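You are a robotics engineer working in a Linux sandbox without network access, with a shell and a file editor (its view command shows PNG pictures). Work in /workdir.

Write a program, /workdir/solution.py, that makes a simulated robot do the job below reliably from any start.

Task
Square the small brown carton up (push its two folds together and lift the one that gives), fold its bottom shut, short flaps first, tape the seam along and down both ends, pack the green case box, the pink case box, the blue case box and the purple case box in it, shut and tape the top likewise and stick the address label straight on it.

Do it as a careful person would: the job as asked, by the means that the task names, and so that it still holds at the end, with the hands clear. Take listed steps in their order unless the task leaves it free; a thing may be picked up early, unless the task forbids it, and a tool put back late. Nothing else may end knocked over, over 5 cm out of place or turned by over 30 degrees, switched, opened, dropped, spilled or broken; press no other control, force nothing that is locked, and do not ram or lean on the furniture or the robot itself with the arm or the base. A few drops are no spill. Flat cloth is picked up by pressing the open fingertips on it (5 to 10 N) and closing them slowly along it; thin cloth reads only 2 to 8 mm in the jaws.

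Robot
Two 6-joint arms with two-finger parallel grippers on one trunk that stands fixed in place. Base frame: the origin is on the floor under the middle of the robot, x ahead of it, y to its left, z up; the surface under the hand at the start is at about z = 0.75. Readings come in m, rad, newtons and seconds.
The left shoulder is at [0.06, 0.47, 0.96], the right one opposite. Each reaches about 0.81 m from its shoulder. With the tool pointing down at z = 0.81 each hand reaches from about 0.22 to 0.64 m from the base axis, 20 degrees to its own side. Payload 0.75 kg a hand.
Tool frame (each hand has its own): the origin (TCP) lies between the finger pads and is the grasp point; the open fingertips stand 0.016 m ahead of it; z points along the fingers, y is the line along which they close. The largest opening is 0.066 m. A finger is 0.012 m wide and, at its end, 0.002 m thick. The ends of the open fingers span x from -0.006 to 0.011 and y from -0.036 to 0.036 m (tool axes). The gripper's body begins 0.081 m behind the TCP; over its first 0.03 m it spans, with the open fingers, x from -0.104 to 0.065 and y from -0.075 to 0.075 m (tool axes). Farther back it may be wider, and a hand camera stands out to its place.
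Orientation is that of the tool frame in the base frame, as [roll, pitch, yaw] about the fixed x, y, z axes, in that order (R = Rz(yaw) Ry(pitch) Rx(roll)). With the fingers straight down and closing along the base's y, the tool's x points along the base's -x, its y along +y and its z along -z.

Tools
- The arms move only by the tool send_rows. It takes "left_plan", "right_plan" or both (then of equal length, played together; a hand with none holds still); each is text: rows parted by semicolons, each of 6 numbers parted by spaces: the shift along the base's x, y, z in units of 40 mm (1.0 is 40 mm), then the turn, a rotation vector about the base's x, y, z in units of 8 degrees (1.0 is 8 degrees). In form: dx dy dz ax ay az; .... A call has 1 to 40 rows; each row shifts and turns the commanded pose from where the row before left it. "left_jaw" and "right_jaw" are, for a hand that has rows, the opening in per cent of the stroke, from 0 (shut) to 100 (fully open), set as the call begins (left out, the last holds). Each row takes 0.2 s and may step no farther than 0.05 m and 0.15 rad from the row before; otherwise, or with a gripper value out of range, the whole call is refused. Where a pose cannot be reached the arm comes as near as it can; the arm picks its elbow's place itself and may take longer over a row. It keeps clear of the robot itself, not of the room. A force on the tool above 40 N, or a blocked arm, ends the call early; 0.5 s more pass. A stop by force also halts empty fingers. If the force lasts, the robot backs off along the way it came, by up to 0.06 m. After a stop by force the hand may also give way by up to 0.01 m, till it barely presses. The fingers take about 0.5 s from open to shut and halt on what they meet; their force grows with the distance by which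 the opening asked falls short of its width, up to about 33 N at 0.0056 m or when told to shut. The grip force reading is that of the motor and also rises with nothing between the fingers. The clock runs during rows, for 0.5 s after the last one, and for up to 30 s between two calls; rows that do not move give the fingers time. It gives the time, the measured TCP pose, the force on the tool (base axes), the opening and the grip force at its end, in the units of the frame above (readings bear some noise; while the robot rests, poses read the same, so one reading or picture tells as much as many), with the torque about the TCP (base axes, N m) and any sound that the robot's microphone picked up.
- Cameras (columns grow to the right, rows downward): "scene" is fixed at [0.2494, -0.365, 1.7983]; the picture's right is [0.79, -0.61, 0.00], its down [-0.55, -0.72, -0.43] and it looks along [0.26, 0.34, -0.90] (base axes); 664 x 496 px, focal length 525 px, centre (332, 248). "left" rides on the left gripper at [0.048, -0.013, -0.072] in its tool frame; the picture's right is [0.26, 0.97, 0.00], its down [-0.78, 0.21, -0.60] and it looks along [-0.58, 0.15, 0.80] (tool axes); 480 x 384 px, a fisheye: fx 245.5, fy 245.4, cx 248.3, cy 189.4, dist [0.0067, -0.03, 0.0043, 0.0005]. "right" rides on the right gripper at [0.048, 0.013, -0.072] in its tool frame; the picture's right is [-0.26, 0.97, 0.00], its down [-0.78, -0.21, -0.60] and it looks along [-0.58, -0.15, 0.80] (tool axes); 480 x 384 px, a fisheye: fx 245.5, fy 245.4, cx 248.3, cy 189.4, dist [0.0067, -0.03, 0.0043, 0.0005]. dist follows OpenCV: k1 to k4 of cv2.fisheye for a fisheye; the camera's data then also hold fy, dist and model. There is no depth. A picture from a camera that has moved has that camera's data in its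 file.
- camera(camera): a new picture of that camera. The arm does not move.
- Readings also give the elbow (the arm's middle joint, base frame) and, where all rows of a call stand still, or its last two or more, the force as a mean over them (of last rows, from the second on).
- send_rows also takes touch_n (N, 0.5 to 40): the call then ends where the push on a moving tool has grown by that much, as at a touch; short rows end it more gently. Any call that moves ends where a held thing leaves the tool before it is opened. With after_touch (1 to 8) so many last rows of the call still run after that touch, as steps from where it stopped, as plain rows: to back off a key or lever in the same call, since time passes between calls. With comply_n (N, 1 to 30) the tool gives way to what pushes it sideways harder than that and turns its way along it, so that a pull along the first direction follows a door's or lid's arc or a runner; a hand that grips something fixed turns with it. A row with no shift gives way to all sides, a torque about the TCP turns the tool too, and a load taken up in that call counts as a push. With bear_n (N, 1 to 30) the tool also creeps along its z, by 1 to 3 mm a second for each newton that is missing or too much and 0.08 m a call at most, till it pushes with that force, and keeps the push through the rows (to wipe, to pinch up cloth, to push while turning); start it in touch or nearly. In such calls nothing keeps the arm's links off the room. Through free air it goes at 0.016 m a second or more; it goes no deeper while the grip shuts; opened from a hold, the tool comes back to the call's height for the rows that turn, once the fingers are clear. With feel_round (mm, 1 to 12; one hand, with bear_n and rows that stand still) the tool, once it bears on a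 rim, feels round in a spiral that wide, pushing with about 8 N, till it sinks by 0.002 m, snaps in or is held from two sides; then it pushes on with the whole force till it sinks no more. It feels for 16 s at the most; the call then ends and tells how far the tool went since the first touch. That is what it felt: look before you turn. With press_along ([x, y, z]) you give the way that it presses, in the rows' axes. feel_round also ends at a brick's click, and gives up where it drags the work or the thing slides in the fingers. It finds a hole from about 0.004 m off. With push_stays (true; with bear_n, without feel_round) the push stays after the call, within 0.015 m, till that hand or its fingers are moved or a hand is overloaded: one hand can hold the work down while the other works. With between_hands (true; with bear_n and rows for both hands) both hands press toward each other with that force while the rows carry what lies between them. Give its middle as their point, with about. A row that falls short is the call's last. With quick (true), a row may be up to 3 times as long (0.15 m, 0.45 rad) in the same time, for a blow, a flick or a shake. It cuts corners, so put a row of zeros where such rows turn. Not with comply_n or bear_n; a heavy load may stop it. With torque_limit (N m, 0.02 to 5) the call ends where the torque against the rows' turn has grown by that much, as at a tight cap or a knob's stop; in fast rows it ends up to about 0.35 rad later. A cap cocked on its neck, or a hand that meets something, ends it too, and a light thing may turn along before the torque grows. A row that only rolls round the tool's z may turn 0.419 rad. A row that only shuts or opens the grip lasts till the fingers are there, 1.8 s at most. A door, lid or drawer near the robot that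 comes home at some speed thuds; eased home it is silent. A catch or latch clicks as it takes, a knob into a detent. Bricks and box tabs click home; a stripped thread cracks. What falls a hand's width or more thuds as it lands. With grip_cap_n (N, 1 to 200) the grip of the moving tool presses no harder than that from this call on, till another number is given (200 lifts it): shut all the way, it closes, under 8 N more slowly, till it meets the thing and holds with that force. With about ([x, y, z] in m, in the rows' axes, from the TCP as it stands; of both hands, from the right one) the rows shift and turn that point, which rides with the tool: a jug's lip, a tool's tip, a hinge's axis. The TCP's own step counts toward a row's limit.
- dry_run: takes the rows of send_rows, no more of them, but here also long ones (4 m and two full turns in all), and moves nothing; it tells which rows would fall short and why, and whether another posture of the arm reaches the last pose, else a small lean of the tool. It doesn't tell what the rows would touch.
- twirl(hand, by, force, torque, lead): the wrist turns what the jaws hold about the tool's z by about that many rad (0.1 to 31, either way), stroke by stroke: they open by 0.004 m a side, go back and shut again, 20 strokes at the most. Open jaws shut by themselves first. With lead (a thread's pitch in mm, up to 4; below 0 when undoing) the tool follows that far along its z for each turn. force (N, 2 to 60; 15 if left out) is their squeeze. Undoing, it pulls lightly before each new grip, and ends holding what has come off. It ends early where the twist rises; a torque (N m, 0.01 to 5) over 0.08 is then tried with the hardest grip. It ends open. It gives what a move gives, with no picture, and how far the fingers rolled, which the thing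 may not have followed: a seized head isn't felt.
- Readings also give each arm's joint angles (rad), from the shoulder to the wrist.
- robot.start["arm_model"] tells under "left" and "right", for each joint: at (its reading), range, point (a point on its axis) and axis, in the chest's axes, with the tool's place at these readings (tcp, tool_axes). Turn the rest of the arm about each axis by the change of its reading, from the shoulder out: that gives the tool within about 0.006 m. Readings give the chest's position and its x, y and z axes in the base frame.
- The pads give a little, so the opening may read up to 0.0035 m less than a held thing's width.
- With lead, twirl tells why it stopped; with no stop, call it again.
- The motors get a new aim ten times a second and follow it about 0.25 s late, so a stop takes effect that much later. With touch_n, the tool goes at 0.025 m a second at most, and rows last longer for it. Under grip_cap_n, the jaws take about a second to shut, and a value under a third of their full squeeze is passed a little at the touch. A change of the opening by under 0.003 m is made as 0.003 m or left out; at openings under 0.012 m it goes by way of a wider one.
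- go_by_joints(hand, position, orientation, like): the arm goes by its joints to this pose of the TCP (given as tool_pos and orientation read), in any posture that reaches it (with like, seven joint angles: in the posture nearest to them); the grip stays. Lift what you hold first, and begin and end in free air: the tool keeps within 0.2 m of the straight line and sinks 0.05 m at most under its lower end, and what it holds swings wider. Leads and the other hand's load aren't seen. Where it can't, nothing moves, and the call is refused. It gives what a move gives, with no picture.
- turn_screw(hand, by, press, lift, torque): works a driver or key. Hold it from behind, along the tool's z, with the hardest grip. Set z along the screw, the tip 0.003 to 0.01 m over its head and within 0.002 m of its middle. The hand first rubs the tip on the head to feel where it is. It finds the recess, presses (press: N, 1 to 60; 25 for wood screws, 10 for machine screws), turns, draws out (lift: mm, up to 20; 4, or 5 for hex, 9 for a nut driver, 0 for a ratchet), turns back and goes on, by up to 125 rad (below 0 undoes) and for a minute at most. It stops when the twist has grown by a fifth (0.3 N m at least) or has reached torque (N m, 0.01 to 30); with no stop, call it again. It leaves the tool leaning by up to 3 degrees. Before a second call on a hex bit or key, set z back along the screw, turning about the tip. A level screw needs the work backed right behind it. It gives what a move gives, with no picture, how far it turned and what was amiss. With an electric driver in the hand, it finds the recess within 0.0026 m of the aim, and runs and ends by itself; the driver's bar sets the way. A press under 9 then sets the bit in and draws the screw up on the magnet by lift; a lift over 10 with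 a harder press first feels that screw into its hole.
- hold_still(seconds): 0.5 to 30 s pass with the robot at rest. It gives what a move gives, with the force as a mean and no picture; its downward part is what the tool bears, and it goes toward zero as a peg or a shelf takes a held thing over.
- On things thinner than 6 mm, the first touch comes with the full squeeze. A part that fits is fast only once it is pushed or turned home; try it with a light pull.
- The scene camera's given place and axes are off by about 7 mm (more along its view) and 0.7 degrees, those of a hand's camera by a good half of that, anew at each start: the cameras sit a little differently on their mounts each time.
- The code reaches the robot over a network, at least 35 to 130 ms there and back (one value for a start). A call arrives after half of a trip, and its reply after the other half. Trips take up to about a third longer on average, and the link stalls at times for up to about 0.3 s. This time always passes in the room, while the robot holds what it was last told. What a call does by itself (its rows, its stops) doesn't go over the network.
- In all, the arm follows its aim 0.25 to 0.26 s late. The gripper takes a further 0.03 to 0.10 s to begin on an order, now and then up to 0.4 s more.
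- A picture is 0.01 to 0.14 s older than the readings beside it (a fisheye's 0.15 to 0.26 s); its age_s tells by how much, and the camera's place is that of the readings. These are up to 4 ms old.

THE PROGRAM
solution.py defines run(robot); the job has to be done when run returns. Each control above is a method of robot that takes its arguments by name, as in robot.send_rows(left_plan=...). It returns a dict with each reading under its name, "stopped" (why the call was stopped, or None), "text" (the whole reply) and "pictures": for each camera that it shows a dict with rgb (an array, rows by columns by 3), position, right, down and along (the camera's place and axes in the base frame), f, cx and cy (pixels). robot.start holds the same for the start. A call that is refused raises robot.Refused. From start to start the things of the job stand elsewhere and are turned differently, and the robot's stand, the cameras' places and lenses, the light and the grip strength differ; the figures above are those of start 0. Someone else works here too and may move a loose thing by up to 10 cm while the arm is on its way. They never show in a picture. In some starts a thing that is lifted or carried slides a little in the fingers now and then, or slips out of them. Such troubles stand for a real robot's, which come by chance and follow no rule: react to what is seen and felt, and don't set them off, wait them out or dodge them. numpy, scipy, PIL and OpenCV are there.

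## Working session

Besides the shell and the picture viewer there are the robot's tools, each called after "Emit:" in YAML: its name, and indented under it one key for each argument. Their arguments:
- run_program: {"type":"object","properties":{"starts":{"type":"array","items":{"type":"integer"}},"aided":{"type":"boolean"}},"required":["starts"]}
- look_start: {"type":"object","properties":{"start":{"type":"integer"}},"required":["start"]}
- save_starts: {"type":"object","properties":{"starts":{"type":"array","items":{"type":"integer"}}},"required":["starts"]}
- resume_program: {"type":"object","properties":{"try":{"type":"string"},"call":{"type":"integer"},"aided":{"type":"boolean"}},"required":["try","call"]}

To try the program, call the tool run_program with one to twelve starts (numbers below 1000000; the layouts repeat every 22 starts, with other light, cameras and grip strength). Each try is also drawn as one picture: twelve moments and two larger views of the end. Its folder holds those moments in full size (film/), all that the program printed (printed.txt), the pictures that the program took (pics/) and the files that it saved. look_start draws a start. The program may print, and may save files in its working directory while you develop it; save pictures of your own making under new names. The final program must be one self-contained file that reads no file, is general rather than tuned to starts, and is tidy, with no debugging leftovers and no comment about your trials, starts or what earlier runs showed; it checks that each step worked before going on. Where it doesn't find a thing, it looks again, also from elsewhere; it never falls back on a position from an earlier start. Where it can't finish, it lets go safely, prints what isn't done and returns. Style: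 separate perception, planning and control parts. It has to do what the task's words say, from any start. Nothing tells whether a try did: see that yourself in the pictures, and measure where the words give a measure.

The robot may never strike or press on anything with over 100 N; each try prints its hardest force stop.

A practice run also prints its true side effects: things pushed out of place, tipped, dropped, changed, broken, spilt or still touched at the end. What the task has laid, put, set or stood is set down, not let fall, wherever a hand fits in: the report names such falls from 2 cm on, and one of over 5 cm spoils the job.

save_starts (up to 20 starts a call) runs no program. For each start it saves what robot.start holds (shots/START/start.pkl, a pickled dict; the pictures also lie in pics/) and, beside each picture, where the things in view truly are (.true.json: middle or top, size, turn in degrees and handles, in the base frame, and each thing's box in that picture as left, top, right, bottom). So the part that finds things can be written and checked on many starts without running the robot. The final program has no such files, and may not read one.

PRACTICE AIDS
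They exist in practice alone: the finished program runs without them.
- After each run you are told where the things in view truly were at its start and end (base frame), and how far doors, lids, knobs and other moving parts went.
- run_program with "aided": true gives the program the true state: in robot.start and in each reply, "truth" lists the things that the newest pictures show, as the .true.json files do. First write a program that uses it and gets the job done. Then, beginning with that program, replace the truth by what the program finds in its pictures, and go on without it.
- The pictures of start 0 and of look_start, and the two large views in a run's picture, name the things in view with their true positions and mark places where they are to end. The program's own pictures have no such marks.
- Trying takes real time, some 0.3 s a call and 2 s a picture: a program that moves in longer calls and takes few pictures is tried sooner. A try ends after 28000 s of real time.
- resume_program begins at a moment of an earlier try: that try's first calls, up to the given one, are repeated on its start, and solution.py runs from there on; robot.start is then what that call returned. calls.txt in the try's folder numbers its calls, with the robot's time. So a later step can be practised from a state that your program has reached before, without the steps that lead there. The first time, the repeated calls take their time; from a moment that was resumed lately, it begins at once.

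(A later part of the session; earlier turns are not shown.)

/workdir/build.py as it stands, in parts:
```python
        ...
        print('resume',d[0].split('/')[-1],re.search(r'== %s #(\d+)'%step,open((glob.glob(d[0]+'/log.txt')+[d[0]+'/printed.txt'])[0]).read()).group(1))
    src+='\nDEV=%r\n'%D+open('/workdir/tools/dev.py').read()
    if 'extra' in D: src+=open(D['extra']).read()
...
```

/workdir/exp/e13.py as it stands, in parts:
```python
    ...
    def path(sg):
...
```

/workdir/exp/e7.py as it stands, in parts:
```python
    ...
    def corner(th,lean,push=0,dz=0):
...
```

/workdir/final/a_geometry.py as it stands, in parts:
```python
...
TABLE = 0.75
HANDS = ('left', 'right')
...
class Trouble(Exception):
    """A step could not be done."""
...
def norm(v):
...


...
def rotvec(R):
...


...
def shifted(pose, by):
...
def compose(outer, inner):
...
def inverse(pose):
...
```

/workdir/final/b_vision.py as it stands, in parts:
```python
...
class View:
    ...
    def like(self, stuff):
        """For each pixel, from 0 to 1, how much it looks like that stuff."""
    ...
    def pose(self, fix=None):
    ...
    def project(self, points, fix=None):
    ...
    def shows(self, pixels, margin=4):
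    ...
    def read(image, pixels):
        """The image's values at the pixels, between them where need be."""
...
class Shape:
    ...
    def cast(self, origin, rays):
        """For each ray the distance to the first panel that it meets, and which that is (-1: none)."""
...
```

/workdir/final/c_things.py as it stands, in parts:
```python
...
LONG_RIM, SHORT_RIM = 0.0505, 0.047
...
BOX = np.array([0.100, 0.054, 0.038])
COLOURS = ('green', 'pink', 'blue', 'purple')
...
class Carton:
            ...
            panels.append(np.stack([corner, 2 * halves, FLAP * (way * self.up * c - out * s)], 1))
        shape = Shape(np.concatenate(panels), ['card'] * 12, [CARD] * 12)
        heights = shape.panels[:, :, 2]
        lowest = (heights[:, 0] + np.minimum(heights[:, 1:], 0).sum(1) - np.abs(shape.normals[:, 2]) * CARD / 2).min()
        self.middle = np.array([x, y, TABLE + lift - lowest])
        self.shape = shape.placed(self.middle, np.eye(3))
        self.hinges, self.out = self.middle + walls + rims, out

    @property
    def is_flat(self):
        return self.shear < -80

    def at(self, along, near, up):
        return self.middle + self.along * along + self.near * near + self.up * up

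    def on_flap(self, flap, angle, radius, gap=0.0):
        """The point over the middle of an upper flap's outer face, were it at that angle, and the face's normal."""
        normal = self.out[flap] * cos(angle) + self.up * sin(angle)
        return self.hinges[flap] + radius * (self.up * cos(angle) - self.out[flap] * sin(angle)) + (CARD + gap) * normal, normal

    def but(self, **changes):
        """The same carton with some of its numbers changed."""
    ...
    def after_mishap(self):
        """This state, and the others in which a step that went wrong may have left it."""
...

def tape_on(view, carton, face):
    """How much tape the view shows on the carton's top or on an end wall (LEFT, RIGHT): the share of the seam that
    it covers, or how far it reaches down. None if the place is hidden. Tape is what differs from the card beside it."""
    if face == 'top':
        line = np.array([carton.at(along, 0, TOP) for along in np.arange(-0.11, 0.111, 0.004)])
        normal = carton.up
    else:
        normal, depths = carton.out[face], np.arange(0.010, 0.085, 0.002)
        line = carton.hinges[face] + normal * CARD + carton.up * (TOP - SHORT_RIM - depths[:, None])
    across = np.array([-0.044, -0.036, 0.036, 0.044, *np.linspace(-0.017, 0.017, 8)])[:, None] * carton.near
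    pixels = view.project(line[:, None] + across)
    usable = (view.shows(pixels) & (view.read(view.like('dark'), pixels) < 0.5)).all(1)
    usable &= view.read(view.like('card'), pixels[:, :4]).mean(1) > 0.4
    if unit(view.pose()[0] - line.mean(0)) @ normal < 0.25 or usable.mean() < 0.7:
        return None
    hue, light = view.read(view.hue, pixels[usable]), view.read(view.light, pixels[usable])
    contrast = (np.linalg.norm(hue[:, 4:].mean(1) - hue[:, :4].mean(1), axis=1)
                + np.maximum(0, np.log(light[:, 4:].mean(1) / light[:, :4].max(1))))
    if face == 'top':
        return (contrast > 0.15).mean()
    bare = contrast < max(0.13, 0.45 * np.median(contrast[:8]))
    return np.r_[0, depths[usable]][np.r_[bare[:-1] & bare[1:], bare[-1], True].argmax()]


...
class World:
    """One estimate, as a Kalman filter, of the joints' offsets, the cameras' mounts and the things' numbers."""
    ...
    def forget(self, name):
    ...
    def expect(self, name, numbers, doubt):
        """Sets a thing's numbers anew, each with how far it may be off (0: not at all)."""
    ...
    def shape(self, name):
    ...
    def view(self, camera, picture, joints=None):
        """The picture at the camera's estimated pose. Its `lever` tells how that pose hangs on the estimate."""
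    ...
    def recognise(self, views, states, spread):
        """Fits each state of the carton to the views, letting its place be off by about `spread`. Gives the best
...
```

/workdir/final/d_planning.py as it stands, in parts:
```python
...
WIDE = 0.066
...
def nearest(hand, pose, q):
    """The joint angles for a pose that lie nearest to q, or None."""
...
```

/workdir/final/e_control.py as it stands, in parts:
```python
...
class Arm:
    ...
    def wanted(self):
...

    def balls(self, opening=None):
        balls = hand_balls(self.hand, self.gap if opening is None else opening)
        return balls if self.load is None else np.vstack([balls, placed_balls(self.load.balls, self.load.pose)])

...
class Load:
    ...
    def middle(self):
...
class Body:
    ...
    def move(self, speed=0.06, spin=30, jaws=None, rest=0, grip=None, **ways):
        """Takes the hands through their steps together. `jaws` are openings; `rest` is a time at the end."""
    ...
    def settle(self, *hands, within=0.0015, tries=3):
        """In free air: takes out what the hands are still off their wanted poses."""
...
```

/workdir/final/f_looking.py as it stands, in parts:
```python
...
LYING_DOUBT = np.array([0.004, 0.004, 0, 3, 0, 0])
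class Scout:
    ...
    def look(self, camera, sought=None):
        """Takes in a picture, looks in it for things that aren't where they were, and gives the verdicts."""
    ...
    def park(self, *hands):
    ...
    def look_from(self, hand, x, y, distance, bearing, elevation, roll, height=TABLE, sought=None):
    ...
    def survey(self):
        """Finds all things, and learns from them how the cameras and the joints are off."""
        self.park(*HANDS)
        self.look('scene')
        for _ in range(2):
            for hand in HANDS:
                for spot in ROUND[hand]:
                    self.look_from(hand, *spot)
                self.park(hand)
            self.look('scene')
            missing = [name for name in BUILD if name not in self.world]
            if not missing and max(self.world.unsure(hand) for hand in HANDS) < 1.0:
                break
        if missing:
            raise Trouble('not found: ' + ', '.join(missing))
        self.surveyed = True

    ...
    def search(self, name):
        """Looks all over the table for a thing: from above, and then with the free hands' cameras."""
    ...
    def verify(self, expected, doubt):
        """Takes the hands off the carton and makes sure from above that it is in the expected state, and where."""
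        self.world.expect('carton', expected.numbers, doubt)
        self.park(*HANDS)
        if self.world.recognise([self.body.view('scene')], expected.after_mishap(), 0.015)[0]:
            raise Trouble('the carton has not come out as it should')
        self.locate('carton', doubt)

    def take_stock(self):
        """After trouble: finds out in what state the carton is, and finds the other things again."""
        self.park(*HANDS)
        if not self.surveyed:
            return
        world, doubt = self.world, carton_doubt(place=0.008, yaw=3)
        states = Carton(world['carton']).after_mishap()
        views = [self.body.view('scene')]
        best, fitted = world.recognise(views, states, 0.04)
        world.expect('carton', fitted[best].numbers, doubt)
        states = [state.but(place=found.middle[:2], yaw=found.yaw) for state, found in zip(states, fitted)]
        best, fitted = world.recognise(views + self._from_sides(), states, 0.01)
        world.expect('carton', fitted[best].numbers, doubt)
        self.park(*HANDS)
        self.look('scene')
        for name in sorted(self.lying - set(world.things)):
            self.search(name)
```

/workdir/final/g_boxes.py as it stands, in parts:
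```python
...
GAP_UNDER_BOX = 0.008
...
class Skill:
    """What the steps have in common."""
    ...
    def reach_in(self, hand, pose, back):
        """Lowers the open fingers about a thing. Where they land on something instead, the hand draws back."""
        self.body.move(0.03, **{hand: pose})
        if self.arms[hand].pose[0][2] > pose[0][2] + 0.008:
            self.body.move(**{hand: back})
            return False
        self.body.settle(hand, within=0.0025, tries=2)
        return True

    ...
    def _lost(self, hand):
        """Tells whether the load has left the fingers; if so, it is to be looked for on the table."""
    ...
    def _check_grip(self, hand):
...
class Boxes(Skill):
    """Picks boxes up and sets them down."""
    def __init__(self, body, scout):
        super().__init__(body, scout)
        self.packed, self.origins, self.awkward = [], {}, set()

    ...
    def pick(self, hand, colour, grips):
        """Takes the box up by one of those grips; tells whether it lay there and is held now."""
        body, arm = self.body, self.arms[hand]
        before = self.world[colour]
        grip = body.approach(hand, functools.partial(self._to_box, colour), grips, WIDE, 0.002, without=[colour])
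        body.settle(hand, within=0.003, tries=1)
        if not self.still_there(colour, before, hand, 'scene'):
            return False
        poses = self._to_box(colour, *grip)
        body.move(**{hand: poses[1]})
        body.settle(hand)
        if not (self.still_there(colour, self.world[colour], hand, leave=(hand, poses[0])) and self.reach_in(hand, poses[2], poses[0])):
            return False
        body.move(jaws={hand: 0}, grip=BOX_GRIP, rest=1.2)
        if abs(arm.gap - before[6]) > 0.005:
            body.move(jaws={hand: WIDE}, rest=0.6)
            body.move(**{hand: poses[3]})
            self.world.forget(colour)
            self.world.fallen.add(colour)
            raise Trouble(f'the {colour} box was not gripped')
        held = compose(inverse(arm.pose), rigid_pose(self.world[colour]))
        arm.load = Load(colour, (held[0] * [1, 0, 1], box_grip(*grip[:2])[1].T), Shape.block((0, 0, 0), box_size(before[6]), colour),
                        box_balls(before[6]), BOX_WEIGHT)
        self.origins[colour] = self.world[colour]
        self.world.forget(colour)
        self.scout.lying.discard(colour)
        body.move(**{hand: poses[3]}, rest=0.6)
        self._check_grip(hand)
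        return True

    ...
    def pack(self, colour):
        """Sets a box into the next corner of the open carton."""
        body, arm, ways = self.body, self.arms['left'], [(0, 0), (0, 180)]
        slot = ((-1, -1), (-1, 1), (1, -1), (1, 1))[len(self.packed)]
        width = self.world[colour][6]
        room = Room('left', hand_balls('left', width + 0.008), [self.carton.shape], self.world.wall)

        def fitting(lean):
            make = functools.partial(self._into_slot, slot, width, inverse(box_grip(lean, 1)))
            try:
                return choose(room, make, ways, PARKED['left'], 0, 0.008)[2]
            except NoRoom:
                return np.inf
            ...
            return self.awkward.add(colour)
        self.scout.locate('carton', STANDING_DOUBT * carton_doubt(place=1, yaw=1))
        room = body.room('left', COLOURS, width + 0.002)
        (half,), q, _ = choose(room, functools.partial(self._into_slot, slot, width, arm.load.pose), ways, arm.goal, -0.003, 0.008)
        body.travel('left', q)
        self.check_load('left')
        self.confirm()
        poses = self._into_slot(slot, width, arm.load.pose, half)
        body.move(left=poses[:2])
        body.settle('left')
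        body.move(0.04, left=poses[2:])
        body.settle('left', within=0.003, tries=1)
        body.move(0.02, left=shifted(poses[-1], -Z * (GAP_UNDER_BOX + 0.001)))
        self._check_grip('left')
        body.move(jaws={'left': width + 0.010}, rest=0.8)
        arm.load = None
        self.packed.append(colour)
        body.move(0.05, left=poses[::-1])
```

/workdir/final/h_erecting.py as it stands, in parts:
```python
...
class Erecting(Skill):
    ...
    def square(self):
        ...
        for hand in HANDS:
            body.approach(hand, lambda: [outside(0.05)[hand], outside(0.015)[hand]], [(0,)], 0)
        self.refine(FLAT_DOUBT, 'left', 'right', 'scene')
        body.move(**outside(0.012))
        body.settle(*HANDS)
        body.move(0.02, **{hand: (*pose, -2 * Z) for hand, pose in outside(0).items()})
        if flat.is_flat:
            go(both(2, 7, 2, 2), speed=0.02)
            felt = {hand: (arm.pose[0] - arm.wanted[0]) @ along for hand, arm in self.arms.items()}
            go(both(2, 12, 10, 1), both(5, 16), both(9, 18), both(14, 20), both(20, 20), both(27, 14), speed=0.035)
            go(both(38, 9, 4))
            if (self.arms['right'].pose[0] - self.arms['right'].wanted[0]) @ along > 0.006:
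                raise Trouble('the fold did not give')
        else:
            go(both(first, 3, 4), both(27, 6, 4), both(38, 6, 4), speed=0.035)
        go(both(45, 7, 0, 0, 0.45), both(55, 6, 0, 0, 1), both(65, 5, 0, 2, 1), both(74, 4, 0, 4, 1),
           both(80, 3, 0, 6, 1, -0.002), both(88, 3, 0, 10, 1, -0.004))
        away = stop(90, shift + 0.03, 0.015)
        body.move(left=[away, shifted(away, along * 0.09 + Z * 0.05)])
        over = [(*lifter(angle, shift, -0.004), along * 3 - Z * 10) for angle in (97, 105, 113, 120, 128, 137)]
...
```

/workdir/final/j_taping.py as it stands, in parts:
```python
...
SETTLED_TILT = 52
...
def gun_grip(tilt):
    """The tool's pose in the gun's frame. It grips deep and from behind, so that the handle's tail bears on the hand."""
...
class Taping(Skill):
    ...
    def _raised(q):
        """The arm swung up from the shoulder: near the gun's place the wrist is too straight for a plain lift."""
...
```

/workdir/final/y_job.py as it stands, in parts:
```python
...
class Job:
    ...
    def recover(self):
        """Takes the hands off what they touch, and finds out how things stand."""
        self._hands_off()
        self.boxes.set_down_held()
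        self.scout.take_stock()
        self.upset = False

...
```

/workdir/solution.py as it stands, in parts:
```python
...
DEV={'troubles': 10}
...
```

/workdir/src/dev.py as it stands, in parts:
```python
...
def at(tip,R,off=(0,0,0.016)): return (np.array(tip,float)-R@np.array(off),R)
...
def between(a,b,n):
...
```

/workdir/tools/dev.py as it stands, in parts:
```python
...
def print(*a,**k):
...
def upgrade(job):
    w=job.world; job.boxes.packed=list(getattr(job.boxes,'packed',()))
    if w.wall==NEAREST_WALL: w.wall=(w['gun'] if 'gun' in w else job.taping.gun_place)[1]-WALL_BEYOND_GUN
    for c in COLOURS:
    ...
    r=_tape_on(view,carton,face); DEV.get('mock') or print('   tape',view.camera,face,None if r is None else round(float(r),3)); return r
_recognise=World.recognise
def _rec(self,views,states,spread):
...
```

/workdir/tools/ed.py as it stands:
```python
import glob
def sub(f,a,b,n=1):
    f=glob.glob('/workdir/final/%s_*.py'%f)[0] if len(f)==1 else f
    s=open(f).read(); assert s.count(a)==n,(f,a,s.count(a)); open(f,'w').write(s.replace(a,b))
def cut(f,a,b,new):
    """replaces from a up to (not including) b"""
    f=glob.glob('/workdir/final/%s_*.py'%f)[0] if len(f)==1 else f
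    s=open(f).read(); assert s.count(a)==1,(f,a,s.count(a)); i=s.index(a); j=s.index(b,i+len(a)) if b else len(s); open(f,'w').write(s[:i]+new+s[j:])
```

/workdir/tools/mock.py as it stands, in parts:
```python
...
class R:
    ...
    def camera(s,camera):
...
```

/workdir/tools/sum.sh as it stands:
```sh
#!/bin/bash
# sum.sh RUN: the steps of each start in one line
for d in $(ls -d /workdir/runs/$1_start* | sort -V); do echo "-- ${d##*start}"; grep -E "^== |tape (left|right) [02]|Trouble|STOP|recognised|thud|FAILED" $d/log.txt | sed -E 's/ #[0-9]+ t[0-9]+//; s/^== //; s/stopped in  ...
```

```bash
cd /workdir && tools/sum.sh 105; python3 tools/rips.py 105; python3 tools/ends.py 105; sed -n '/== pink/,/== purple/p;/== top_tape/,/== top_inspect/p' runs/105_start12/log.txt | cut -c1-170
```

```text
-- 12
survey c_pink c_blue c_green flat flat2 c_purple c_purple2 recognised 4 1 [ 0.43 -0.13 0. -8.43 -90. 2.83 0. 0. 0. 0. ] Trouble at "square": the carton has not come out as it should square recover stand b_short b_fork b_long >b_tape gun b_tape gun_back 0.06 0.06 b_inspect >flip flip green pink #517 STOP (left hand): left Trouble at "blue": (left hand): left blue recover2 blue2 purple >top_short top_short top_fork top_long >top_tape gun2 top_tape #788 STOP (right hand): the force on the tool passed its limit at 40 N (the reading Trouble at "gun back": (right hand): the force on the tool passed its limit at 40 N (the readings are from after the stop) gun_back2 recognised 1 1 [ 0.43 -0.16 0. 55.28 0. 2.51 -3.63 10.28 20.26 0.86] recover3 0.084 0.084 top_inspect peel label label_inspect 
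-- 17
survey c_green c_pink flat c_blue c_purple c_blue2 c_blue3 c_blue4 c_blue5 square stand b_short b_fork b_long >b_tape gun b_tape gun_back 0.058 0.06 b_inspect >flip flip green pink blue >purple purple purple2 >top_short top_short top_fork top_long >top_tape gun2 top_tape gun_back2 0.084 0.084 top_inspect peel label label_inspect 
-- 18
survey c_pink c_blue c_green c_purple c_purple2 c_purple3 square stand b_short b_fork b_long >b_tape gun b_tape gun_back 0.06 0.06 b_inspect >flip flip green green2 pink blue purple >top_short top_short top_fork top_long >top_tape gun2 top_tape gun_back2 0.084 0.084 top_inspect peel label label_inspect 
-- 19
survey c_blue c_pink flat c_green c_green2 c_purple c_purple2 square stand b_short b_fork b_long >b_tape gun b_tape gun_back 0.06 0.058 b_inspect >flip flip green pink blue purple >top_short top_short top_fork top_long >top_tape gun2 top_tape gun_back2 0.084 0.084 top_inspect peel label label_inspect 
-- 20
survey c_pink c_blue flat c_green c_green2 c_green3 c_purple c_purple2 square stand b_short b_fork b_long >b_tape gun b_tape gun_back 0.06 0.06 b_inspect >flip flip green pink blue purple >top_short top_short top_fork top_long >top_tape gun2 top_tape gun_back2 0.084 0.084 top_inspect peel label label_inspect 
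-- 21
survey c_pink c_green flat c_blue c_purple c_purple2 c_purple3 square stand b_short b_fork b_long >b_tape gun b_tape gun_back 0.06 0.06 b_inspect >flip flip green pink blue purple >top_short top_short top_fork top_long >top_tape gun2 top_tape gun_back2 0.084 0.084 top_inspect peel label label_inspect 
105 12 b  .c...c..c.c....r.rr...rrr....r...rrrr.....c.c..r..r...S....
105 12 t  .c.....c..c.c..rr.r...rrr........rrrr.....c.c..r...r..S....
105 17 b  .c...c...c.c.....rr.....rrr........rrrrr....c.c..r.r......c.c..r..r...S....
105 17 t  .c.....c..c.c.....rr.r...rrr.......rrrr.....c.c..r.r.r..S....
105 18 b  .c...c...c.c.r..rr...rrr........rrrr.....c.c..r.r.r..S....
105 18 t  .c.....c..c.c..rr.r...rrr.......rrrr.....c.c..r.r.r..S....
105 19 b  .c....c..c.c.r..rr...rrr.........rrrr.....c.c...........c.c....rr...S....
105 19 t  .c...c..c.c.....rrr....rrr.........rrrr.....c.c...r..r..S....
105 20 b  .c...c...c.c.....r.rr...rrr........rrrr.....c.c..r..r...S....
105 20 t  .c.....c..c.c....rr.r...rrr........rrrrr....c.c..r...r..S....
105 21 b  .c.....c...c.c.....r.rr...rrr........rrrrr....c.c..r..r...S....
105 21 t  .c....c..c.c.....rr.r...rrr.......rrrr.....c.c..r..r...S....
== pink #504 t952
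  #517 STOP stopped in row 5 (left hand): the held thing left the tool; the commanded pose is now the 
   at #517 _send:1254 < move:1281 < travel:1341 < pack:1836
   #517  |L tip 556 439 909 e(0 0 0) F(3 0 0) g28.1
    est [406  51 804] yaw 1.4 roll 0 sh 2.2 up [1 2 0 0]
    tru [411  51 802] yaw 1.8 t [0. 0. 1.] th [87.8] bot 90 90 ? ? top 0 -0 ? ?
Trouble at "blue": stopped in row 5 (left hand): the held thing left the tool; the commanded pose is now the measured one
== blue #518 t971
    est [406  51 804] yaw 1.3 roll 0 sh 2.4 up [ 1  2 -1  0]
    tru front [0.497, 0.056, 0.802] yaw 2.0 tilt 90 
== recover2 #535 t1005
    est [406  51 804] yaw 1.3 roll 0 sh 2.4 up [ 1  2 -1  0]
    tru [410  51 802] yaw 1.6 t [ 0. -0.  1.] th [87.8] bot 90 90 ? 90 top 0 -0 -0 1
== blue2 #559 t1048
    est [406  51 804] yaw 1.3 roll 0 sh 2.4 up [ 1  2 -1  0]
    tru [412  50 802] yaw 1.4 t [ 0. -0.  1.] th [87.8] bot 90 90 ? 90 top 0 -0 -0 1
== purple #581 t1089
== top_tape #780 t1468
  #788 STOP stopped in row 4 (right hand): the force on the tool passed its limit at 40 N (the reading
   at #788 _send:1254 < move:1281 < put_gun:2428
   #788  |R tip 413 -474 774 e(0 0 0) F(2 0 0) g21.6
    est [ 432 -158  804] yaw 55.3 roll 0 sh 2.1 up [90 89 90 90]
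    tru [ 437 -158  802] yaw 55.5 t [ 0. -0.  1.] th [87.8] bot 90 ? ? ? top 90 90 90 90
Trouble at "gun back": stopped in row 4 (right hand): the force on the tool passed its limit at 40 N (the readings are from after the stop); the commanded pose is now the
== gun_back2 #789 t1490
   recognised 1 1 [ 0.43 -0.16  0.   55.28  0.    2.51 -3.63 10.28 20.26  0.86]
   #802 look right gun! car!
    est [ 431 -158  804] yaw 55.3 roll 0 sh 2.2 up [89 87 90 87]
    tru front [0.484, -0.085, 0.802] yaw 55.0 tilt 90 
== recover3 #806 t1530
   tape scene top 1.0
   tape left 0 0.084
   tape left top 1.0
   tape right 2 0.084
   tape right top None
    est [ 431 -158  804] yaw 55.2 roll 0 sh 2.3 up [89 87 90 87]
    tru front [0.484, -0.085, 0.802] yaw 55.0 tilt 90 
== top_inspect #816 t1549
```

View /workdir/view/a.png

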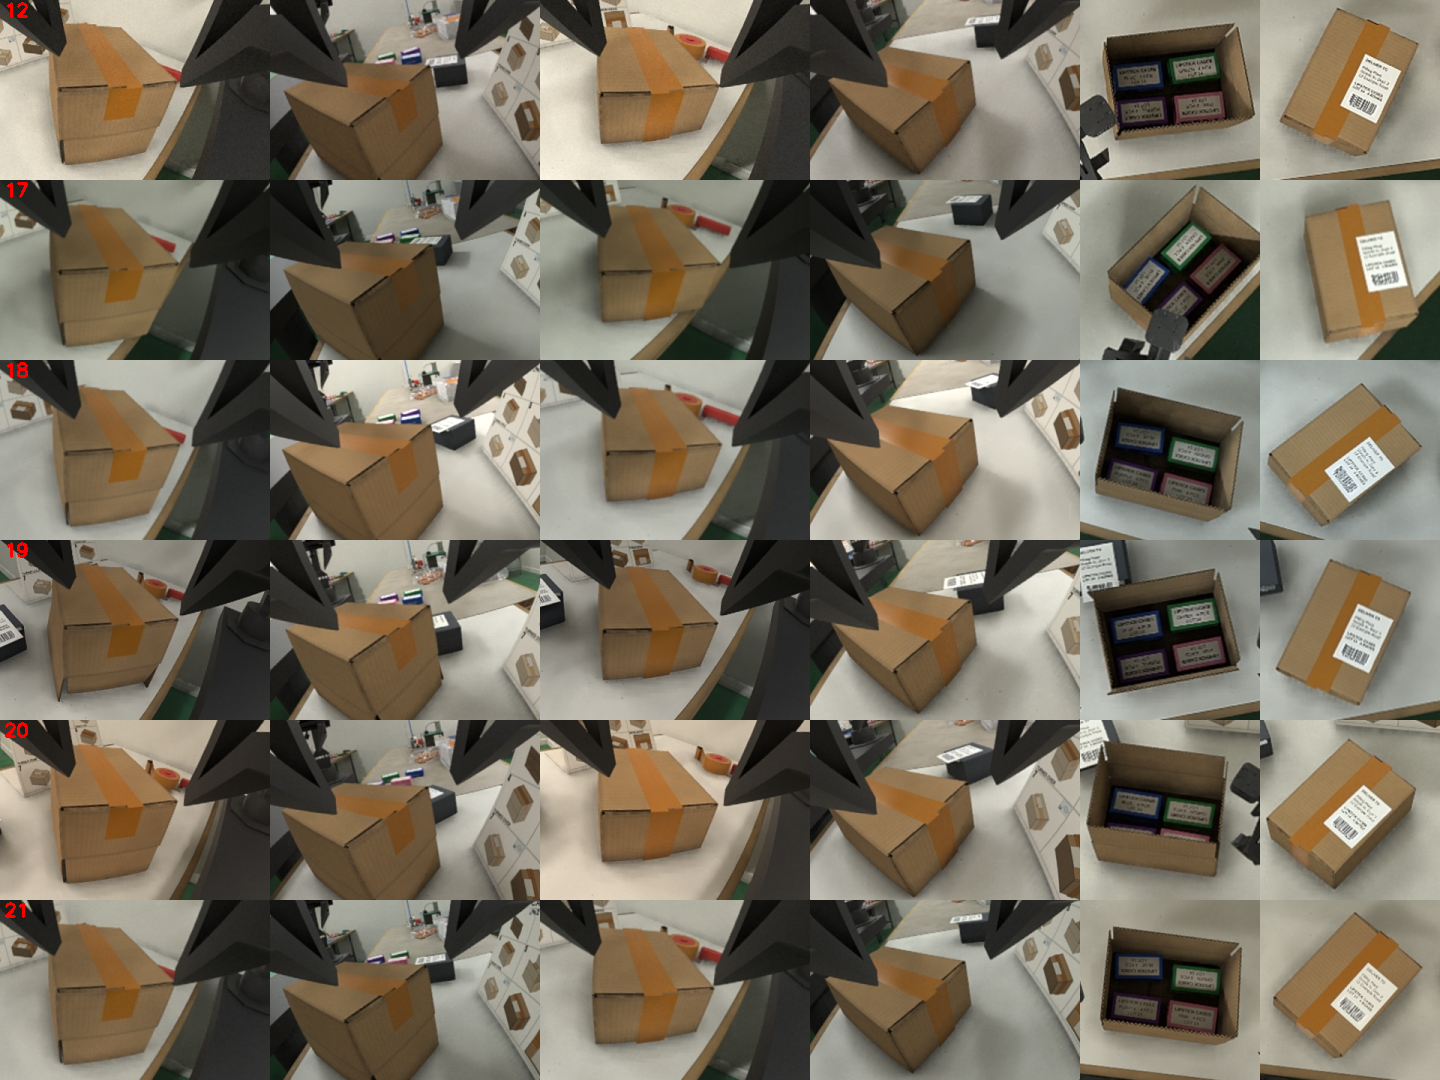

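```bash
cd /workdir && sed -n 2418,2432p solution.py; sed -n 781,790p runs/105_start12/calls.txt; cat exp/gt.py; ./build.py from=105_start12:top_tape until=gun_back trace=gun_back loud=1 extra=exp/gt.py
```

```text
        body, arm = self.body, self.arms['right']
        self.scout.park('right')
        self.check_load('right')
        fingers = inverse(arm.load.pose)[0]
        down = shifted(fk('right', self.gripped_at), rigid_pose(self.gun_place)[1] @ (fingers - gun_grip(SETTLED_TILT)[0]))
        body.move(0.04, right=nearest('right', shifted(down, Z * 0.01), self.gripped_at))
        body.settle('right', within=0.003, tries=2)
        arm.load = None
        self.scout.lying.add('gun')
        self.world.expect('gun', self.gun_place, LYING_DOUBT)
        body.move(0.02, right=down, rest=0.4)
        body.move(jaws={'right': 0.05}, rest=0.8)
        body.move(right=shifted(down, Z * 0.025))
        body.move(right=(arm.goal + self._raised(arm.goal)) / 2)
        self.scout.park('right')
781 1476.8 s send_rows
782 1482.4 s send_rows
783 1483.4 s send_rows
784 1483.5 s camera
785 1487.6 s send_rows
786 1488.3 s send_rows
787 1489.1 s send_rows
788 1490.4 s send_rows
789 1490.5 s camera
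790 1492.1 s send_rows

def _tc(fresh):
    T={t['name'][19:]:t for t in fresh if 'carton' in t['name']}; A=[];B=[]
    for n,t in T.items():
        if n.endswith('flap') and 'pivot' in t:
            s,e=n.split()[:2]; e=1 if e=='top' else -1
            A.append({'front':(0,-.085,.0505*e),'back':(0,.085,.0505*e),'left':(.12,0,.047*e),'right':(-.12,0,.047*e)}[s]); B.append(t['pivot'])
    if len(A)<3: return None
    A=np.array(A);B=np.array(B); R=Rotation.align_vectors(B-B.mean(0),A-A.mean(0))[0].as_matrix(); return B.mean(0)-R@A.mean(0),R,T
def gun_true(job,G0):
    from scipy.optimize import least_squares
    p=job.body.robot; p.camera(camera='scene'); t=[t for t in p.fresh if 'gun' in t['name']]
    c=_tc(p.fresh)
    if c is not None: job._c=c
    if not t or 'handles' not in t[0] or not hasattr(job,'_c'): return 'no gun'
    t=t[0]; v=unit(np.array(t['handles'][0])-t['centre'])
    def res(w):
        G=turn(w)@G0
        return np.r_[G@unit([-93.5,-17,0])-v,math.acos(min(1,G[2,2]))-math.radians(t['tilt']),0.5*math.hypot(G[0,0],G[1,0])*math.radians(wrap(math.degrees(math.atan2(G[1,0],G[0,0]))-t['yaw'])),0.01*w]
    G=turn(least_squares(res,np.zeros(3)).x)@G0; o=np.array(t['centre'])+G@[0.1415,-0.0505,0]
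    cc,R,T=job._c; al=R[:,0]*np.sign(R[:,0]@job.taping.carton.along); nr=np.cross(Z,al); d=o-cc
    end='bottom' if R[2,2]<0 else 'top'
    fl=' '.join('%.0f'%T[k]['now'] if k in T else '?' for k in ['%s %s flap'%(s,e) for e in (end,{'top':'bottom','bottom':'top'}[end]) for s in ('front','back')])
    return 'a%.0f n%.0f h%.0f al%.0f roll%.0f |C%s %.0f %.0f y%.0f fl %s'%(d@al*1e3,d@nr*1e3,(d[2]-TOP)*1e3,math.degrees(math.atan2(-G[2,0],-G[:,0]@al)),math.degrees(math.asin(G[2,2])),'' if c is not None else '?',cc[0]*1e3,cc[1]*1e3,heading(al)-90,fl)
_JOB=[None]
def _roll_traced(self,*steps,speed=0.025):
    all_=''
    for s in steps:
        h=_roll0(self,s,speed=speed); all_+=h; arm=self.arms['right']; e=(compose(arm.pose,arm.load.pose)[0]-self.carton.at(0,0,TOP))*1e3; c=self.carton
        print('#%d'%self.body.robot.n,'(%.0f %.0f %d %d %d)'%(s[0]*1e3,s[1]*1e3,*s[2:5]),'kin %.0f %.0f %.0f'%(e@c.along,e@c.near,e[2]),'>',gun_true(_JOB[0],compose(arm.wanted,arm.load.pose)[1]).split(' fl')[0],h)
    return all_
_roll0=Taping._roll
_cl0=Skill.check_load
def _cl(self,hand,camera=None,*a):
    arm=self.arms[hand]; p=arm.load.pose; r=_cl0(self,hand,camera,*a); d=compose(inverse(p),arm.load.pose); print('  fit',camera,r,np.round(d[0]*1e3),np.round(np.degrees(rotvec(d[1])),1)); return r
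def dev_setup(job):
    _JOB[0]=job; Taping._roll=_roll_traced; Skill.check_load=_cl; DEV['heard']=0
resume 105_start12 780
```

```bash
cd /workdir && cat > exp/gb.py <<'EOF'
_where=where
def where(job,tag=''):
    _where(job,tag); p=job.body.robot
    p.camera(camera='scene')
    for t in p.fresh:
        if 'gun' in t['name']: print('      true',t['centre'],t['yaw'],t.get('tilt'),t.get('handles'),np.round(job.body.arms['right'].joints,2))
_cl0=Skill.check_load
def _cl(self,hand,camera=None,*a):
    arm=self.arms[hand]; r=_cl0(self,hand,camera,*a); d=compose(gun_grip(SETTLED_TILT),arm.load.pose); print('  fit',camera,r,np.round(d[0]*1e3),np.round(np.degrees(rotvec(d[1])),1),np.round((inverse(arm.load.pose)[0]-gun_grip(SETTLED_TILT)[0])*1e3)); return r
Skill.check_load=_cl
EOF
./build.py from=105_start12:top_tape until=gun_back trace=gun_back loud=1 extra=exp/gb.py
```

```text
resume 105_start12 780
```

Emit:
resume_program:
  try: "105_start12"
  call: 780
  aided: true

```text
start 12: the program ran to its end; ended at 1491 s after 14 calls; force stops 1, the hardest at 40 N; side effects: order gun is still touched; picture: runs/106_start12/film.png
truly, at the start (base frame, m): green case box middle [0.321, 0.163, 0.769], turned 154.0 degrees; small brown carton inside top [0.424, -0.045, 0.838], turned -100.0 degrees; pink case box middle [0.347, 0.341, 0.769], turned 16.0 degrees; blue case box middle [0.507, 0.17, 0.769], turned -122.0 degrees; purple case box middle [0.644, -0.156, 0.769], turned 162.0 degrees; address label middle [0.654, 0.166, 0.825], turned -104.0 degrees; small brown carton front bottom flap middle [0.375, -0.037, 0.752], turned to 0.0 degrees (shut 90.0, open 0.0); small brown carton back bottom flap middle [0.345, -0.204,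 0.762], turned to 0.0 degrees (shut 90.0, open 0.0); small brown carton left bottom flap middle [0.385, -0.003, 0.759], turned to 0.0 degrees (shut 90.0, open 0.0); small brown carton back wall middle [0.438, -0.22, 0.762], turned to 178.0 degrees (shut 90.0, open 0.0); small brown carton left wall middle [0.474, -0.019, 0.759], turned to 2.0 degrees (shut 90.0, open 0.0); small brown carton front top flap middle [0.56, -0.07, 0.752], turned to 0.0 degrees (shut 90.0, open 0.0); small brown carton left top flap middle [0.562, -0.035, 0.759], turned to 0.0 degrees (shut 90.0, open 0.0); small brown carton back top flap middle [0.53, -0.237, 0.762], turned to 0.0 degrees (shut 90.0, open 0.0); red tape gun middle [0.449, -0.453, 0.779], turned 5.0 degrees; label feeder middle [0.679, 0.159, 0.787], turned -104.0 degrees
truly, at the end (base frame, m): small brown carton middle [0.484, -0.085, 0.802], turned -35.0 degrees; green case box middle [0.51, -0.161, 0.776], turned -33.0 degrees; small brown carton inside top [0.435, -0.156, 0.758], turned -35.0 degrees; pink case box middle [0.463, -0.227, 0.776], turned 144.0 degrees; blue case box middle [0.409, -0.096, 0.776], turned -35.0 degrees; address label middle [0.654, 0.166, 0.825], turned -104.0 degrees; red tape gun middle [0.449, -0.451, 0.779], turned 8.0 degrees; small brown carton back wall middle [0.391, -0.231, 0.802], turned to 92.2 degrees (shut 90.0, open 0.0); small brown carton right wall middle [0.538, -0.227, 0.802], turned to 87.8 degrees (shut 90.0, open 0.0); small brown carton back bottom flap middle [0.415, -0.196, 0.752], turned to 90.0 degrees (shut 90.0, open 0.0); small brown carton back top flap middle [0.415, -0.196, 0.853], turned to 90.2 degrees (shut 90.0, open 0.0); small brown carton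 right top flap middle [0.501, -0.204, 0.849], turned to 90.0 degrees (shut 90.0, open 0.0); small brown carton front bottom flap middle [0.459, -0.12, 0.752], turned to 90.0 degrees (shut 90.0, open 0.0); small brown carton front top flap middle [0.459, -0.12, 0.853], turned to 90.3 degrees (shut 90.0, open 0.0); small brown carton left bottom flap middle [0.373, -0.112, 0.755], turned to 89.7 degrees (shut 90.0, open 0.0); small brown carton left top flap middle [0.373, -0.112, 0.849], turned to 90.0 degrees (shut 90.0, open 0.0)
truly, parts that move: small brown carton front bottom flap turns from 90 (shut) to 0 (open) degrees: 0 at the start, 0 to 90.3 on the way, 90 at the end; small brown carton back bottom flap turns from 90 (shut) to 0 (open) degrees: 0 at the start, -2.8 to 90.3 on the way, 90 at the end; small brown carton left bottom flap turns from 90 (shut) to 0 (open) degrees: 0 at the start, 0 to 136.7 on the way, 89.7 at the end; small brown carton back wall turns from 90 (shut) to 0 (open) degrees: 178 at the start, 45 to 178 on the way, 92.2 at the end; small brown carton left wall turns from 90 (shut) to 0 (open) degrees: 2 at the start, 2 to 135 on the way, 87.8 at the end; small brown carton front top flap turns from 90 (shut) to 0 (open) degrees: 0 at the start, -0.5 to 90.3 on the way, 90.3 at the end; small brown carton left top flap turns from 90 (shut) to 0 (open) degrees: 0 at the start, 0 to 124.1 on the way, 90 at the end; small brown carton back top flap turns from 90 (shut) to 0 (open) degrees: 0 at the start, 0 to 90.3 on the way, 90.2 at the end
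   #783 check_load:1604 |R tip 456 -474 883 e(0 1 -1) F(-6 0 1) g21.9
      true [0.486, -0.451, 0.908] 8.0 15 [[0.398, -0.481, 0.886]] [-0.09  0.04  2.62  2.86  0.57  0.06]
  fit None True [ 4.  0. 26.] [ 0.8 -8.  -0.2] [-7. -1. -0.]
   #786 put_gun:2423 |R tip 409 -474 774 e(5 -1 6) F(3 -2 11) g21.9
      true [0.444, -0.45, 0.779] 9.0 0 [[0.355, -0.483, 0.779]] [-0.11  0.3   2.64  2.84  0.55  0.08]
   #789 put_gun:2424s |R tip 409 -474 774 e(5 -1 5) F(0 -3 17) g21.9
      true [0.444, -0.45, 0.779] 9.0 0 [[0.355, -0.483, 0.779]] [-0.11  0.31  2.64  2.83  0.55  0.08]
  #791 STOP stopped in row 4 (right hand): the force on the tool passed its limit at 40 N (the reading
   #791 put_gun:2428 |R tip 413 -474 773 e(0 0 0) F(0 0 2) g21.6
      true [0.449, -0.451, 0.779] 8.0 0 [[0.358, -0.48, 0.779]] [-0.11  0.33  2.64  2.84  0.59  0.07]
   at #792 _send:1254 < move:1281 < g:2773 < put_gun:2428
   #792  |R tip 413 -474 773 e(0 0 0) F(0 0 2) g21.6
      true [0.449, -0.451, 0.779] 8.0 0 [[0.358, -0.48, 0.779]] [-0.11  0.33  2.64  2.84  0.59  0.07]
    est [ 432 -158  804] yaw 55.3 roll 0 sh 2.1 up [90 89 90 90]
    tru [ 437 -158  802] yaw 55.4 t [ 0. -0.  1.] th [87.8] bot 90 90 ? 90 top 90 90 90 90
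Trouble at "gun back": stopped in row 4 (right hand): the force on the tool passed its limit at 40 N (the readings are from after the stop); the commanded pose is now the measured one
== gun_back #794 t1491
```

```bash
cd /workdir && python3 - <<'EOF'
import sys; sys.path.insert(0,'tools')
from ed import *
cut('j',"        body.move(0.04, right=nearest('right', shifted(down, Z * 0.01), self.gripped_at))","        body.move(right=(arm.goal + self._raised(arm.goal)) / 2)",'''        body.move(0.04, right=nearest('right', shifted(down, Z * 0.022), self.gripped_at))
        body.settle('right', within=0.003, tries=1)
        for height in (0.015, 0.008, 0.001):
            if arm.lag[2] < 0.005:
                body.move(0.03, right=shifted(down, Z * height))
        down = shifted(arm.wanted, Z * max(0, arm.lag[2] - 0.003))
        arm.load = None
        self.scout.lying.add('gun')
        self.world.expect('gun', self.gun_place, LYING_DOUBT)
        body.move(0.02, right=down, rest=0.4)
        body.move(jaws={'right': 0.05}, rest=0.8)
        body.move(right=shifted(down, Z * 0.025))
''')
sub('e','''    def balls(self, opening=None):''','''    @property
    def lag(self):
        """How far the hand is off its wanted place."""
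        return self.pose[0] - self.wanted[0]

    def balls(self, opening=None):''')
sub('g',"if self.arms[hand].pose[0][2] > pose[0][2] + 0.008:","if self.arms[hand].lag[2] > 0.008:")
sub('h',"felt = {hand: (arm.pose[0] - arm.wanted[0]) @ along for hand, arm in self.arms.items()}","felt = {hand: arm.lag @ along for hand, arm in self.arms.items()}")
sub('h',"if (self.arms['right'].pose[0] - self.arms['right'].wanted[0]) @ along > 0.006:","if self.arms['right'].lag @ along > 0.006:")
sub('f','''        if self.world.recognise([self.body.view('scene')], expected.after_mishap(), 0.015)[0]:
            raise Trouble('the carton has not come out as it should')
''','''        best, fitted = self.world.recognise([self.body.view('scene')], expected.after_mishap(), 0.015)
        if np.abs(fitted[best].numbers - expected.numbers).max() > 25:
            raise Trouble('the carton has not come out as it should')
''')
EOF
./build.py from=105_start12:top_tape until=gun_back trace=gun_back loud=1 extra=exp/gb.py
```

```text
resume 105_start12 780
```

Emit:
resume_program:
  try: "105_start12"
  call: 780
  aided: true

```text
start 12: the program ran to its end; ended at 1505 s after 25 calls; force stops 0; side effects: none; picture: runs/107_start12/film.png
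truly, at the start (base frame, m): green case box middle [0.321, 0.163, 0.769], turned 154.0 degrees; small brown carton inside top [0.424, -0.045, 0.838], turned -100.0 degrees; pink case box middle [0.347, 0.341, 0.769], turned 16.0 degrees; blue case box middle [0.507, 0.17, 0.769], turned -122.0 degrees; purple case box middle [0.644, -0.156, 0.769], turned 162.0 degrees; address label middle [0.654, 0.166, 0.825], turned -104.0 degrees; small brown carton front bottom flap middle [0.375, -0.037, 0.752], turned to 0.0 degrees (shut 90.0, open 0.0); small brown carton back bottom flap middle [0.345, -0.204, 0.762], turned to 0.0 degrees (shut 90.0, open 0.0); small brown carton left bottom flap middle [0.385, -0.003, 0.759], turned to 0.0 degrees (shut 90.0, open 0.0); small brown carton back wall middle [0.438, -0.22, 0.762], turned to 178.0 degrees (shut 90.0, open 0.0); small brown carton left wall middle [0.474, -0.019, 0.759], turned to 2.0 degrees (shut 90.0, open 0.0); small brown carton front top flap middle [0.56, -0.07, 0.752], turned to 0.0 degrees (shut 90.0, open 0.0); small brown carton left top flap middle [0.562, -0.035, 0.759], turned to 0.0 degrees (shut 90.0, open 0.0); small brown carton back top flap middle [0.53, -0.237, 0.762], turned to 0.0 degrees (shut 90.0, open 0.0); red tape gun middle [0.449, -0.453, 0.779], turned 5.0 degrees; label feeder middle [0.679, 0.159, 0.787], turned -104.0 degrees
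truly, at the end (base frame, m): small brown carton middle [0.484, -0.085, 0.802], turned -35.0 degrees; address label middle [0.654, 0.166, 0.825], turned -104.0 degrees; red tape gun middle [0.44, -0.452, 0.779], turned 7.0 degrees; small brown carton back top flap middle [0.415, -0.196, 0.853], turned to 90.2 degrees (shut 90.0, open 0.0)
truly, parts that move: small brown carton front bottom flap turns from 90 (shut) to 0 (open) degrees: 0 at the start, 0 to 0 on the way, 0 at the end; small brown carton back bottom flap turns from 90 (shut) to 0 (open) degrees: 0 at the start, 0 to 0 on the way, 0 at the end; small brown carton left bottom flap turns from 90 (shut) to 0 (open) degrees: 0 at the start, 0 to 0 on the way, 0 at the end; small brown carton back wall turns from 90 (shut) to 0 (open) degrees: 178 at the start, 92.2 to 178 on the way, 92.2 at the end; small brown carton left wall turns from 90 (shut) to 0 (open) degrees: 2 at the start, 2 to 87.8 on the way, 87.8 at the end; small brown carton front top flap turns from 90 (shut) to 0 (open) degrees: 0 at the start, 0 to 90.3 on the way, 90.3 at the end; small brown carton left top flap turns from 90 (shut) to 0 (open) degrees: 0 at the start, 0 to 90 on the way, 90 at the end; small brown carton back top flap turns from 90 (shut) to 0 (open) degrees: 0 at the start, 0 to 90.2 on the way, 90.2 at the end
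   #783 check_load:1610 |R tip 457 -475 883 e(0 1 -1) F(-6 -1 2) g21.9
      true [0.486, -0.452, 0.908] 8.0 15 [[0.398, -0.481, 0.886]] [-0.09  0.04  2.62  2.87  0.56  0.05]
  fit None True [ 5.  1. 23.] [ 0.9 -7.1 -0.1] [-7. -1.  0.]
   #786 put_gun:2429 |R tip 403 -472 781 e(-1 1 0) F(2 1 -1) g21.9
      true [0.439, -0.45, 0.798] 8.0 4 [[0.349, -0.479, 0.805]] [-0.11  0.25  2.65  2.79  0.49  0.12]
   #787 put_gun:2430s |R tip 403 -472 781 e(-1 1 0) F(2 1 -1) g21.9
      true [0.439, -0.45, 0.798] 8.0 4 [[0.349, -0.479, 0.805]] [-0.11  0.25  2.65  2.79  0.49  0.12]
   #789 put_gun:2433 |R tip 402 -474 773 e(-1 -1 -1) F(-6 0 1) g21.9
      true [0.439, -0.452, 0.79] 7.0 4 [[0.349, -0.481, 0.798]] [-0.11  0.29  2.65  2.82  0.51  0.09]
   #791 put_gun:2433 |R tip 405 -474 769 e(2 -1 2) F(-6 -1 5) g21.9
      true [0.442, -0.452, 0.787] 7.0 3 [[0.352, -0.481, 0.793]] [-0.11  0.32  2.64  2.83  0.55  0.07]
   #793 put_gun:2433 |R tip 405 -475 762 e(2 -1 2) F(-5 0 5) g21.9
      true [0.442, -0.452, 0.781] 7.0 2 [[0.351, -0.481, 0.784]] [-0.11  0.35  2.64  2.85  0.58  0.05]
   #795 put_gun:2438 |R tip 404 -474 760 e(1 -1 0) F(4 0 1) g21.9
      true [0.44, -0.451, 0.78] 7.0 1 [[0.349, -0.48, 0.78]] [-0.11  0.36  2.64  2.86  0.59  0.05]
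   #797 put_gun:2439 |R tip 403 -474 758 e(-1 -1 -2) F(1 1 2) g49.7
      true [0.44, -0.452, 0.779] 7.0 0 [[0.349, -0.48, 0.779]] [-0.11  0.36  2.64  2.86  0.58  0.05]
   #799 put_gun:2440 |R tip 403 -474 783 e(-1 0 -2) F(5 -1 -8) g49.7
      true [0.44, -0.452, 0.779] 7.0 0 [[0.349, -0.48, 0.779]] [-0.1   0.24  2.65  2.81  0.47  0.12]
   #801 put_gun:2441 |R tip 425 -476 842 e(-2 0 -2) F(5 1 -8) g49.7
      true [0.44, -0.452, 0.779] 7.0 0 [[0.349, -0.48, 0.779]] [-0.1   0.07  2.66  2.8   0.47  0.12]
    est [ 432 -158  804] yaw 55.3 roll 0 sh 2.1 up [90 89 90 90]
    tru front [0.484, -0.085, 0.802] yaw 55.0 tilt 90 
== gun_back #805 t1505
```

```bash
cd /workdir && python3 - <<'EOF'
import sys; sys.path.insert(0,'tools')
from ed import *
sub('c','''def tape_on(view, carton, face):''','''def box_inside(view, carton, colour):
    """Where in the open carton (along, near) a view from above shows that box, or None."""
    spots = np.array(list(itertools.product(np.arange(-0.114, 0.115, 0.004), np.arange(-0.08, 0.081, 0.004))))
    points = carton.at(0, 0, BOX[2] - SHORT_RIM) + spots @ [carton.along, carton.near]
    place, pixels = view.pose()[0], view.project(points)
    far = np.linalg.norm(points - place, axis=1)
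    unhidden = view.shows(pixels) & (carton.shape.cast(place, (points - place) / far[:, None])[0] > far)
    found = spots[unhidden & (view.read(view.like(colour), pixels) > 0.5)]
    return found.mean(0) if len(found) >= 25 else None


def tape_on(view, carton, face):''')
sub('f','''        self.park(*HANDS)
        self.look('scene')
        for name in sorted(self.lying - set(world.things)):
            self.search(name)
''','''        self.park(*HANDS)
        self.look('scene')
''')
sub('f','"""After trouble: finds out in what state the carton is, and finds the other things again."""','"""After trouble: finds out where the carton is and in what state."""')
sub('f','''        self.park(*HANDS)
        if not self.surveyed:
            return
        world, doubt''','''        self.park(*HANDS)
        world, doubt''')
sub('y','''        self.scout.take_stock()
        self.upset = False''','''        if self.scout.surveyed:
            self.scout.take_stock()
            self.boxes.look_inside()
            for name in sorted(self.scout.lying - set(self.world.things)):
                self.scout.search(name)
        self.upset = False''')
sub('g',"self.packed, self.origins, self.awkward = [], {}, set()","self.packed, self.origins, self.awkward = set(), {}, set()\n        self.slots = [(-1, -1), (-1, 1), (1, -1), (1, 1)]")
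sub('g','''        body, arm, ways = self.body, self.arms['left'], [(0, 0), (0, 180)]
        slot = ((-1, -1), (-1, 1), (1, -1), (1, 1))[len(self.packed)]
''','''        body, arm, ways, slot = self.body, self.arms['left'], [(0, 0), (0, 180)], self.slots[0]
''')
sub('g','''        self.origins[colour] = self.world[colour]
''','''        self.origins[colour] = self.world[colour]
        self.world.fallen.discard(colour)
''')
cut('g',"        body.move(left=poses[:2])\n        body.settle('left')\n        body.move(0.04, left=poses[2:])",None,'''        try:
            self._lower_inside(poses)
            self._check_grip('left')
            arm.load = None
            self.packed.add(colour)
            self.slots.remove(slot)
        finally:
            self._lost('left')
            if arm.load is None:
                body.move(jaws={'left': width + 0.010}, rest=0.8)
            body.move(0.05, left=[pose for pose in poses[::-1] if pose[0][2] > arm.pose[0][2]] or poses[0])

    def _lower_inside(self, poses):
        """Where a fallen box may lie in the way, the hand feels its way down and stops on it."""
        body, arm = self.body, self.arms['left']
        body.move(left=poses[:2])
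        body.settle('left')
        floor = shifted(poses[-1], -Z * (GAP_UNDER_BOX + 0.001))
        if self.packed & self.world.fallen:
            body.move(0.04, left=poses[2])
            for share in np.linspace(0.1, 1, 10):
                if arm.lag[2] < 0.006:
                    body.move(0.02, left=between(poses[2], floor, share))
        else:
            body.move(0.04, left=poses[2:])
            body.settle('left', within=0.003, tries=1)
            body.move(0.02, left=floor)

    def look_inside(self):
        """A box that has slipped from the fingers into the open carton counts as packed, in the nearest corner."""
        carton, lost = self.carton, self.world.fallen & set(COLOURS) - self.packed
        if not lost or carton.roll or carton.lower.min() < 45:
            return
        for bearing in (90, 150):
            self.scout.look_from('left', *carton.middle[:2], 0.34, bearing, 80, 0, TABLE + BOX[2])
            for colour in lost - self.packed:
                spot = box_inside(self.scout.view, carton, colour)
                if spot is not None:
                    self.world.forget(colour)
                    self.scout.lying.discard(colour)
                    self.packed.add(colour)
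                    self.slots.remove(max(self.slots, key=lambda slot: spot @ slot))
        self.scout.park('left')

''')
sub('tools/dev.py',"job.boxes.packed=list(getattr(job.boxes,'packed',()))","job.boxes.packed=set(getattr(job.boxes,'packed',())); job.boxes.slots=job.boxes.slots[len(job.boxes.slots)+len(job.boxes.packed)-4:]")
sub('tools/dev.py',"_recognise=World.recognise","""_box_inside=box_inside
def box_inside(view,carton,colour):
    r=_box_inside(view,carton,colour); print('   inside',colour,r); return r
_recognise=World.recognise""")
EOF
cat > exp/drop.py <<'EOF'
# lets a box go over / in the carton: DEV drop=<colour>:<index of pose>
_li=Boxes._lower_inside
def _drop(self,poses):
    c,k=DEV['drop'].split(':'); k=int(k)
    if self.arms['left'].load.name!=c or DEV.get('done'): return _li(self,poses)
    DEV['done']=1
    self.body.move(left=poses[:k+1]) if k>=0 else self.body.move(left=shifted(poses[0],self.carton.middle*[1,1,0]-compose(poses[0],self.arms['left'].load.pose)[0]*[1,1,0]))
    self.body.move(jaws={'left':WIDE},rest=0.6); self.body.move(jaws={'left':0},rest=1.2)
Boxes._lower_inside=_drop
EOF
tail -5 final/g_boxes.py; ./build.py from=105_start12:green until=top_short troubles=6 drop=pink:-1 extra=exp/drop.py loud=1
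```

```text
                    self.scout.lying.discard(colour)
                    self.packed.add(colour)
                    self.slots.remove(max(self.slots, key=lambda slot: spot @ slot))
        self.scout.park('left')

resume 105_start12 482
```

```bash
cd /workdir && python3 - <<'EOF'
import sys; sys.path.insert(0,'tools')
from ed import *
sub('g',"        self.world.fallen.discard(colour)\n","")
sub('g',"        self.slots = [(-1, -1), (-1, 1), (1, -1), (1, 1)]","        self.slots, self.tidy = [(-1, -1), (-1, 1), (1, -1), (1, 1)], True")
sub('g','''            self._check_grip('left')
            arm.load = None
''','''            self._check_grip('left')
            body.move(jaws={'left': width + 0.010}, rest=0.8)
            arm.load = None
''')
sub('g','''            self._lost('left')
            if arm.load is None:
                body.move(jaws={'left': width + 0.010}, rest=0.8)
''','')
cut('g',"        if self.packed & self.world.fallen:","    def look_inside",'''        if self.tidy:
            body.move(0.04, left=poses[2:])
            body.settle('left', within=0.003, tries=1)
            body.move(0.02, left=floor)
        else:
            body.move(0.04, left=poses[2])
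            for share in np.linspace(0.1, 1, 10):
                if arm.lag[2] < 0.006:
                    body.move(0.02, left=between(poses[2], floor, share))

''')
sub('g','''                    self.slots.remove(max(self.slots, key=lambda slot: spot @ slot))
''','''                    self.slots.remove(max(self.slots, key=lambda slot: spot @ slot))
                    self.tidy = False
''')
EOF
./build.py from=105_start12:green until=top_long troubles=6 drop=pink:-1 extra=exp/drop.py loud=1
```

```text
resume 105_start12 482
```

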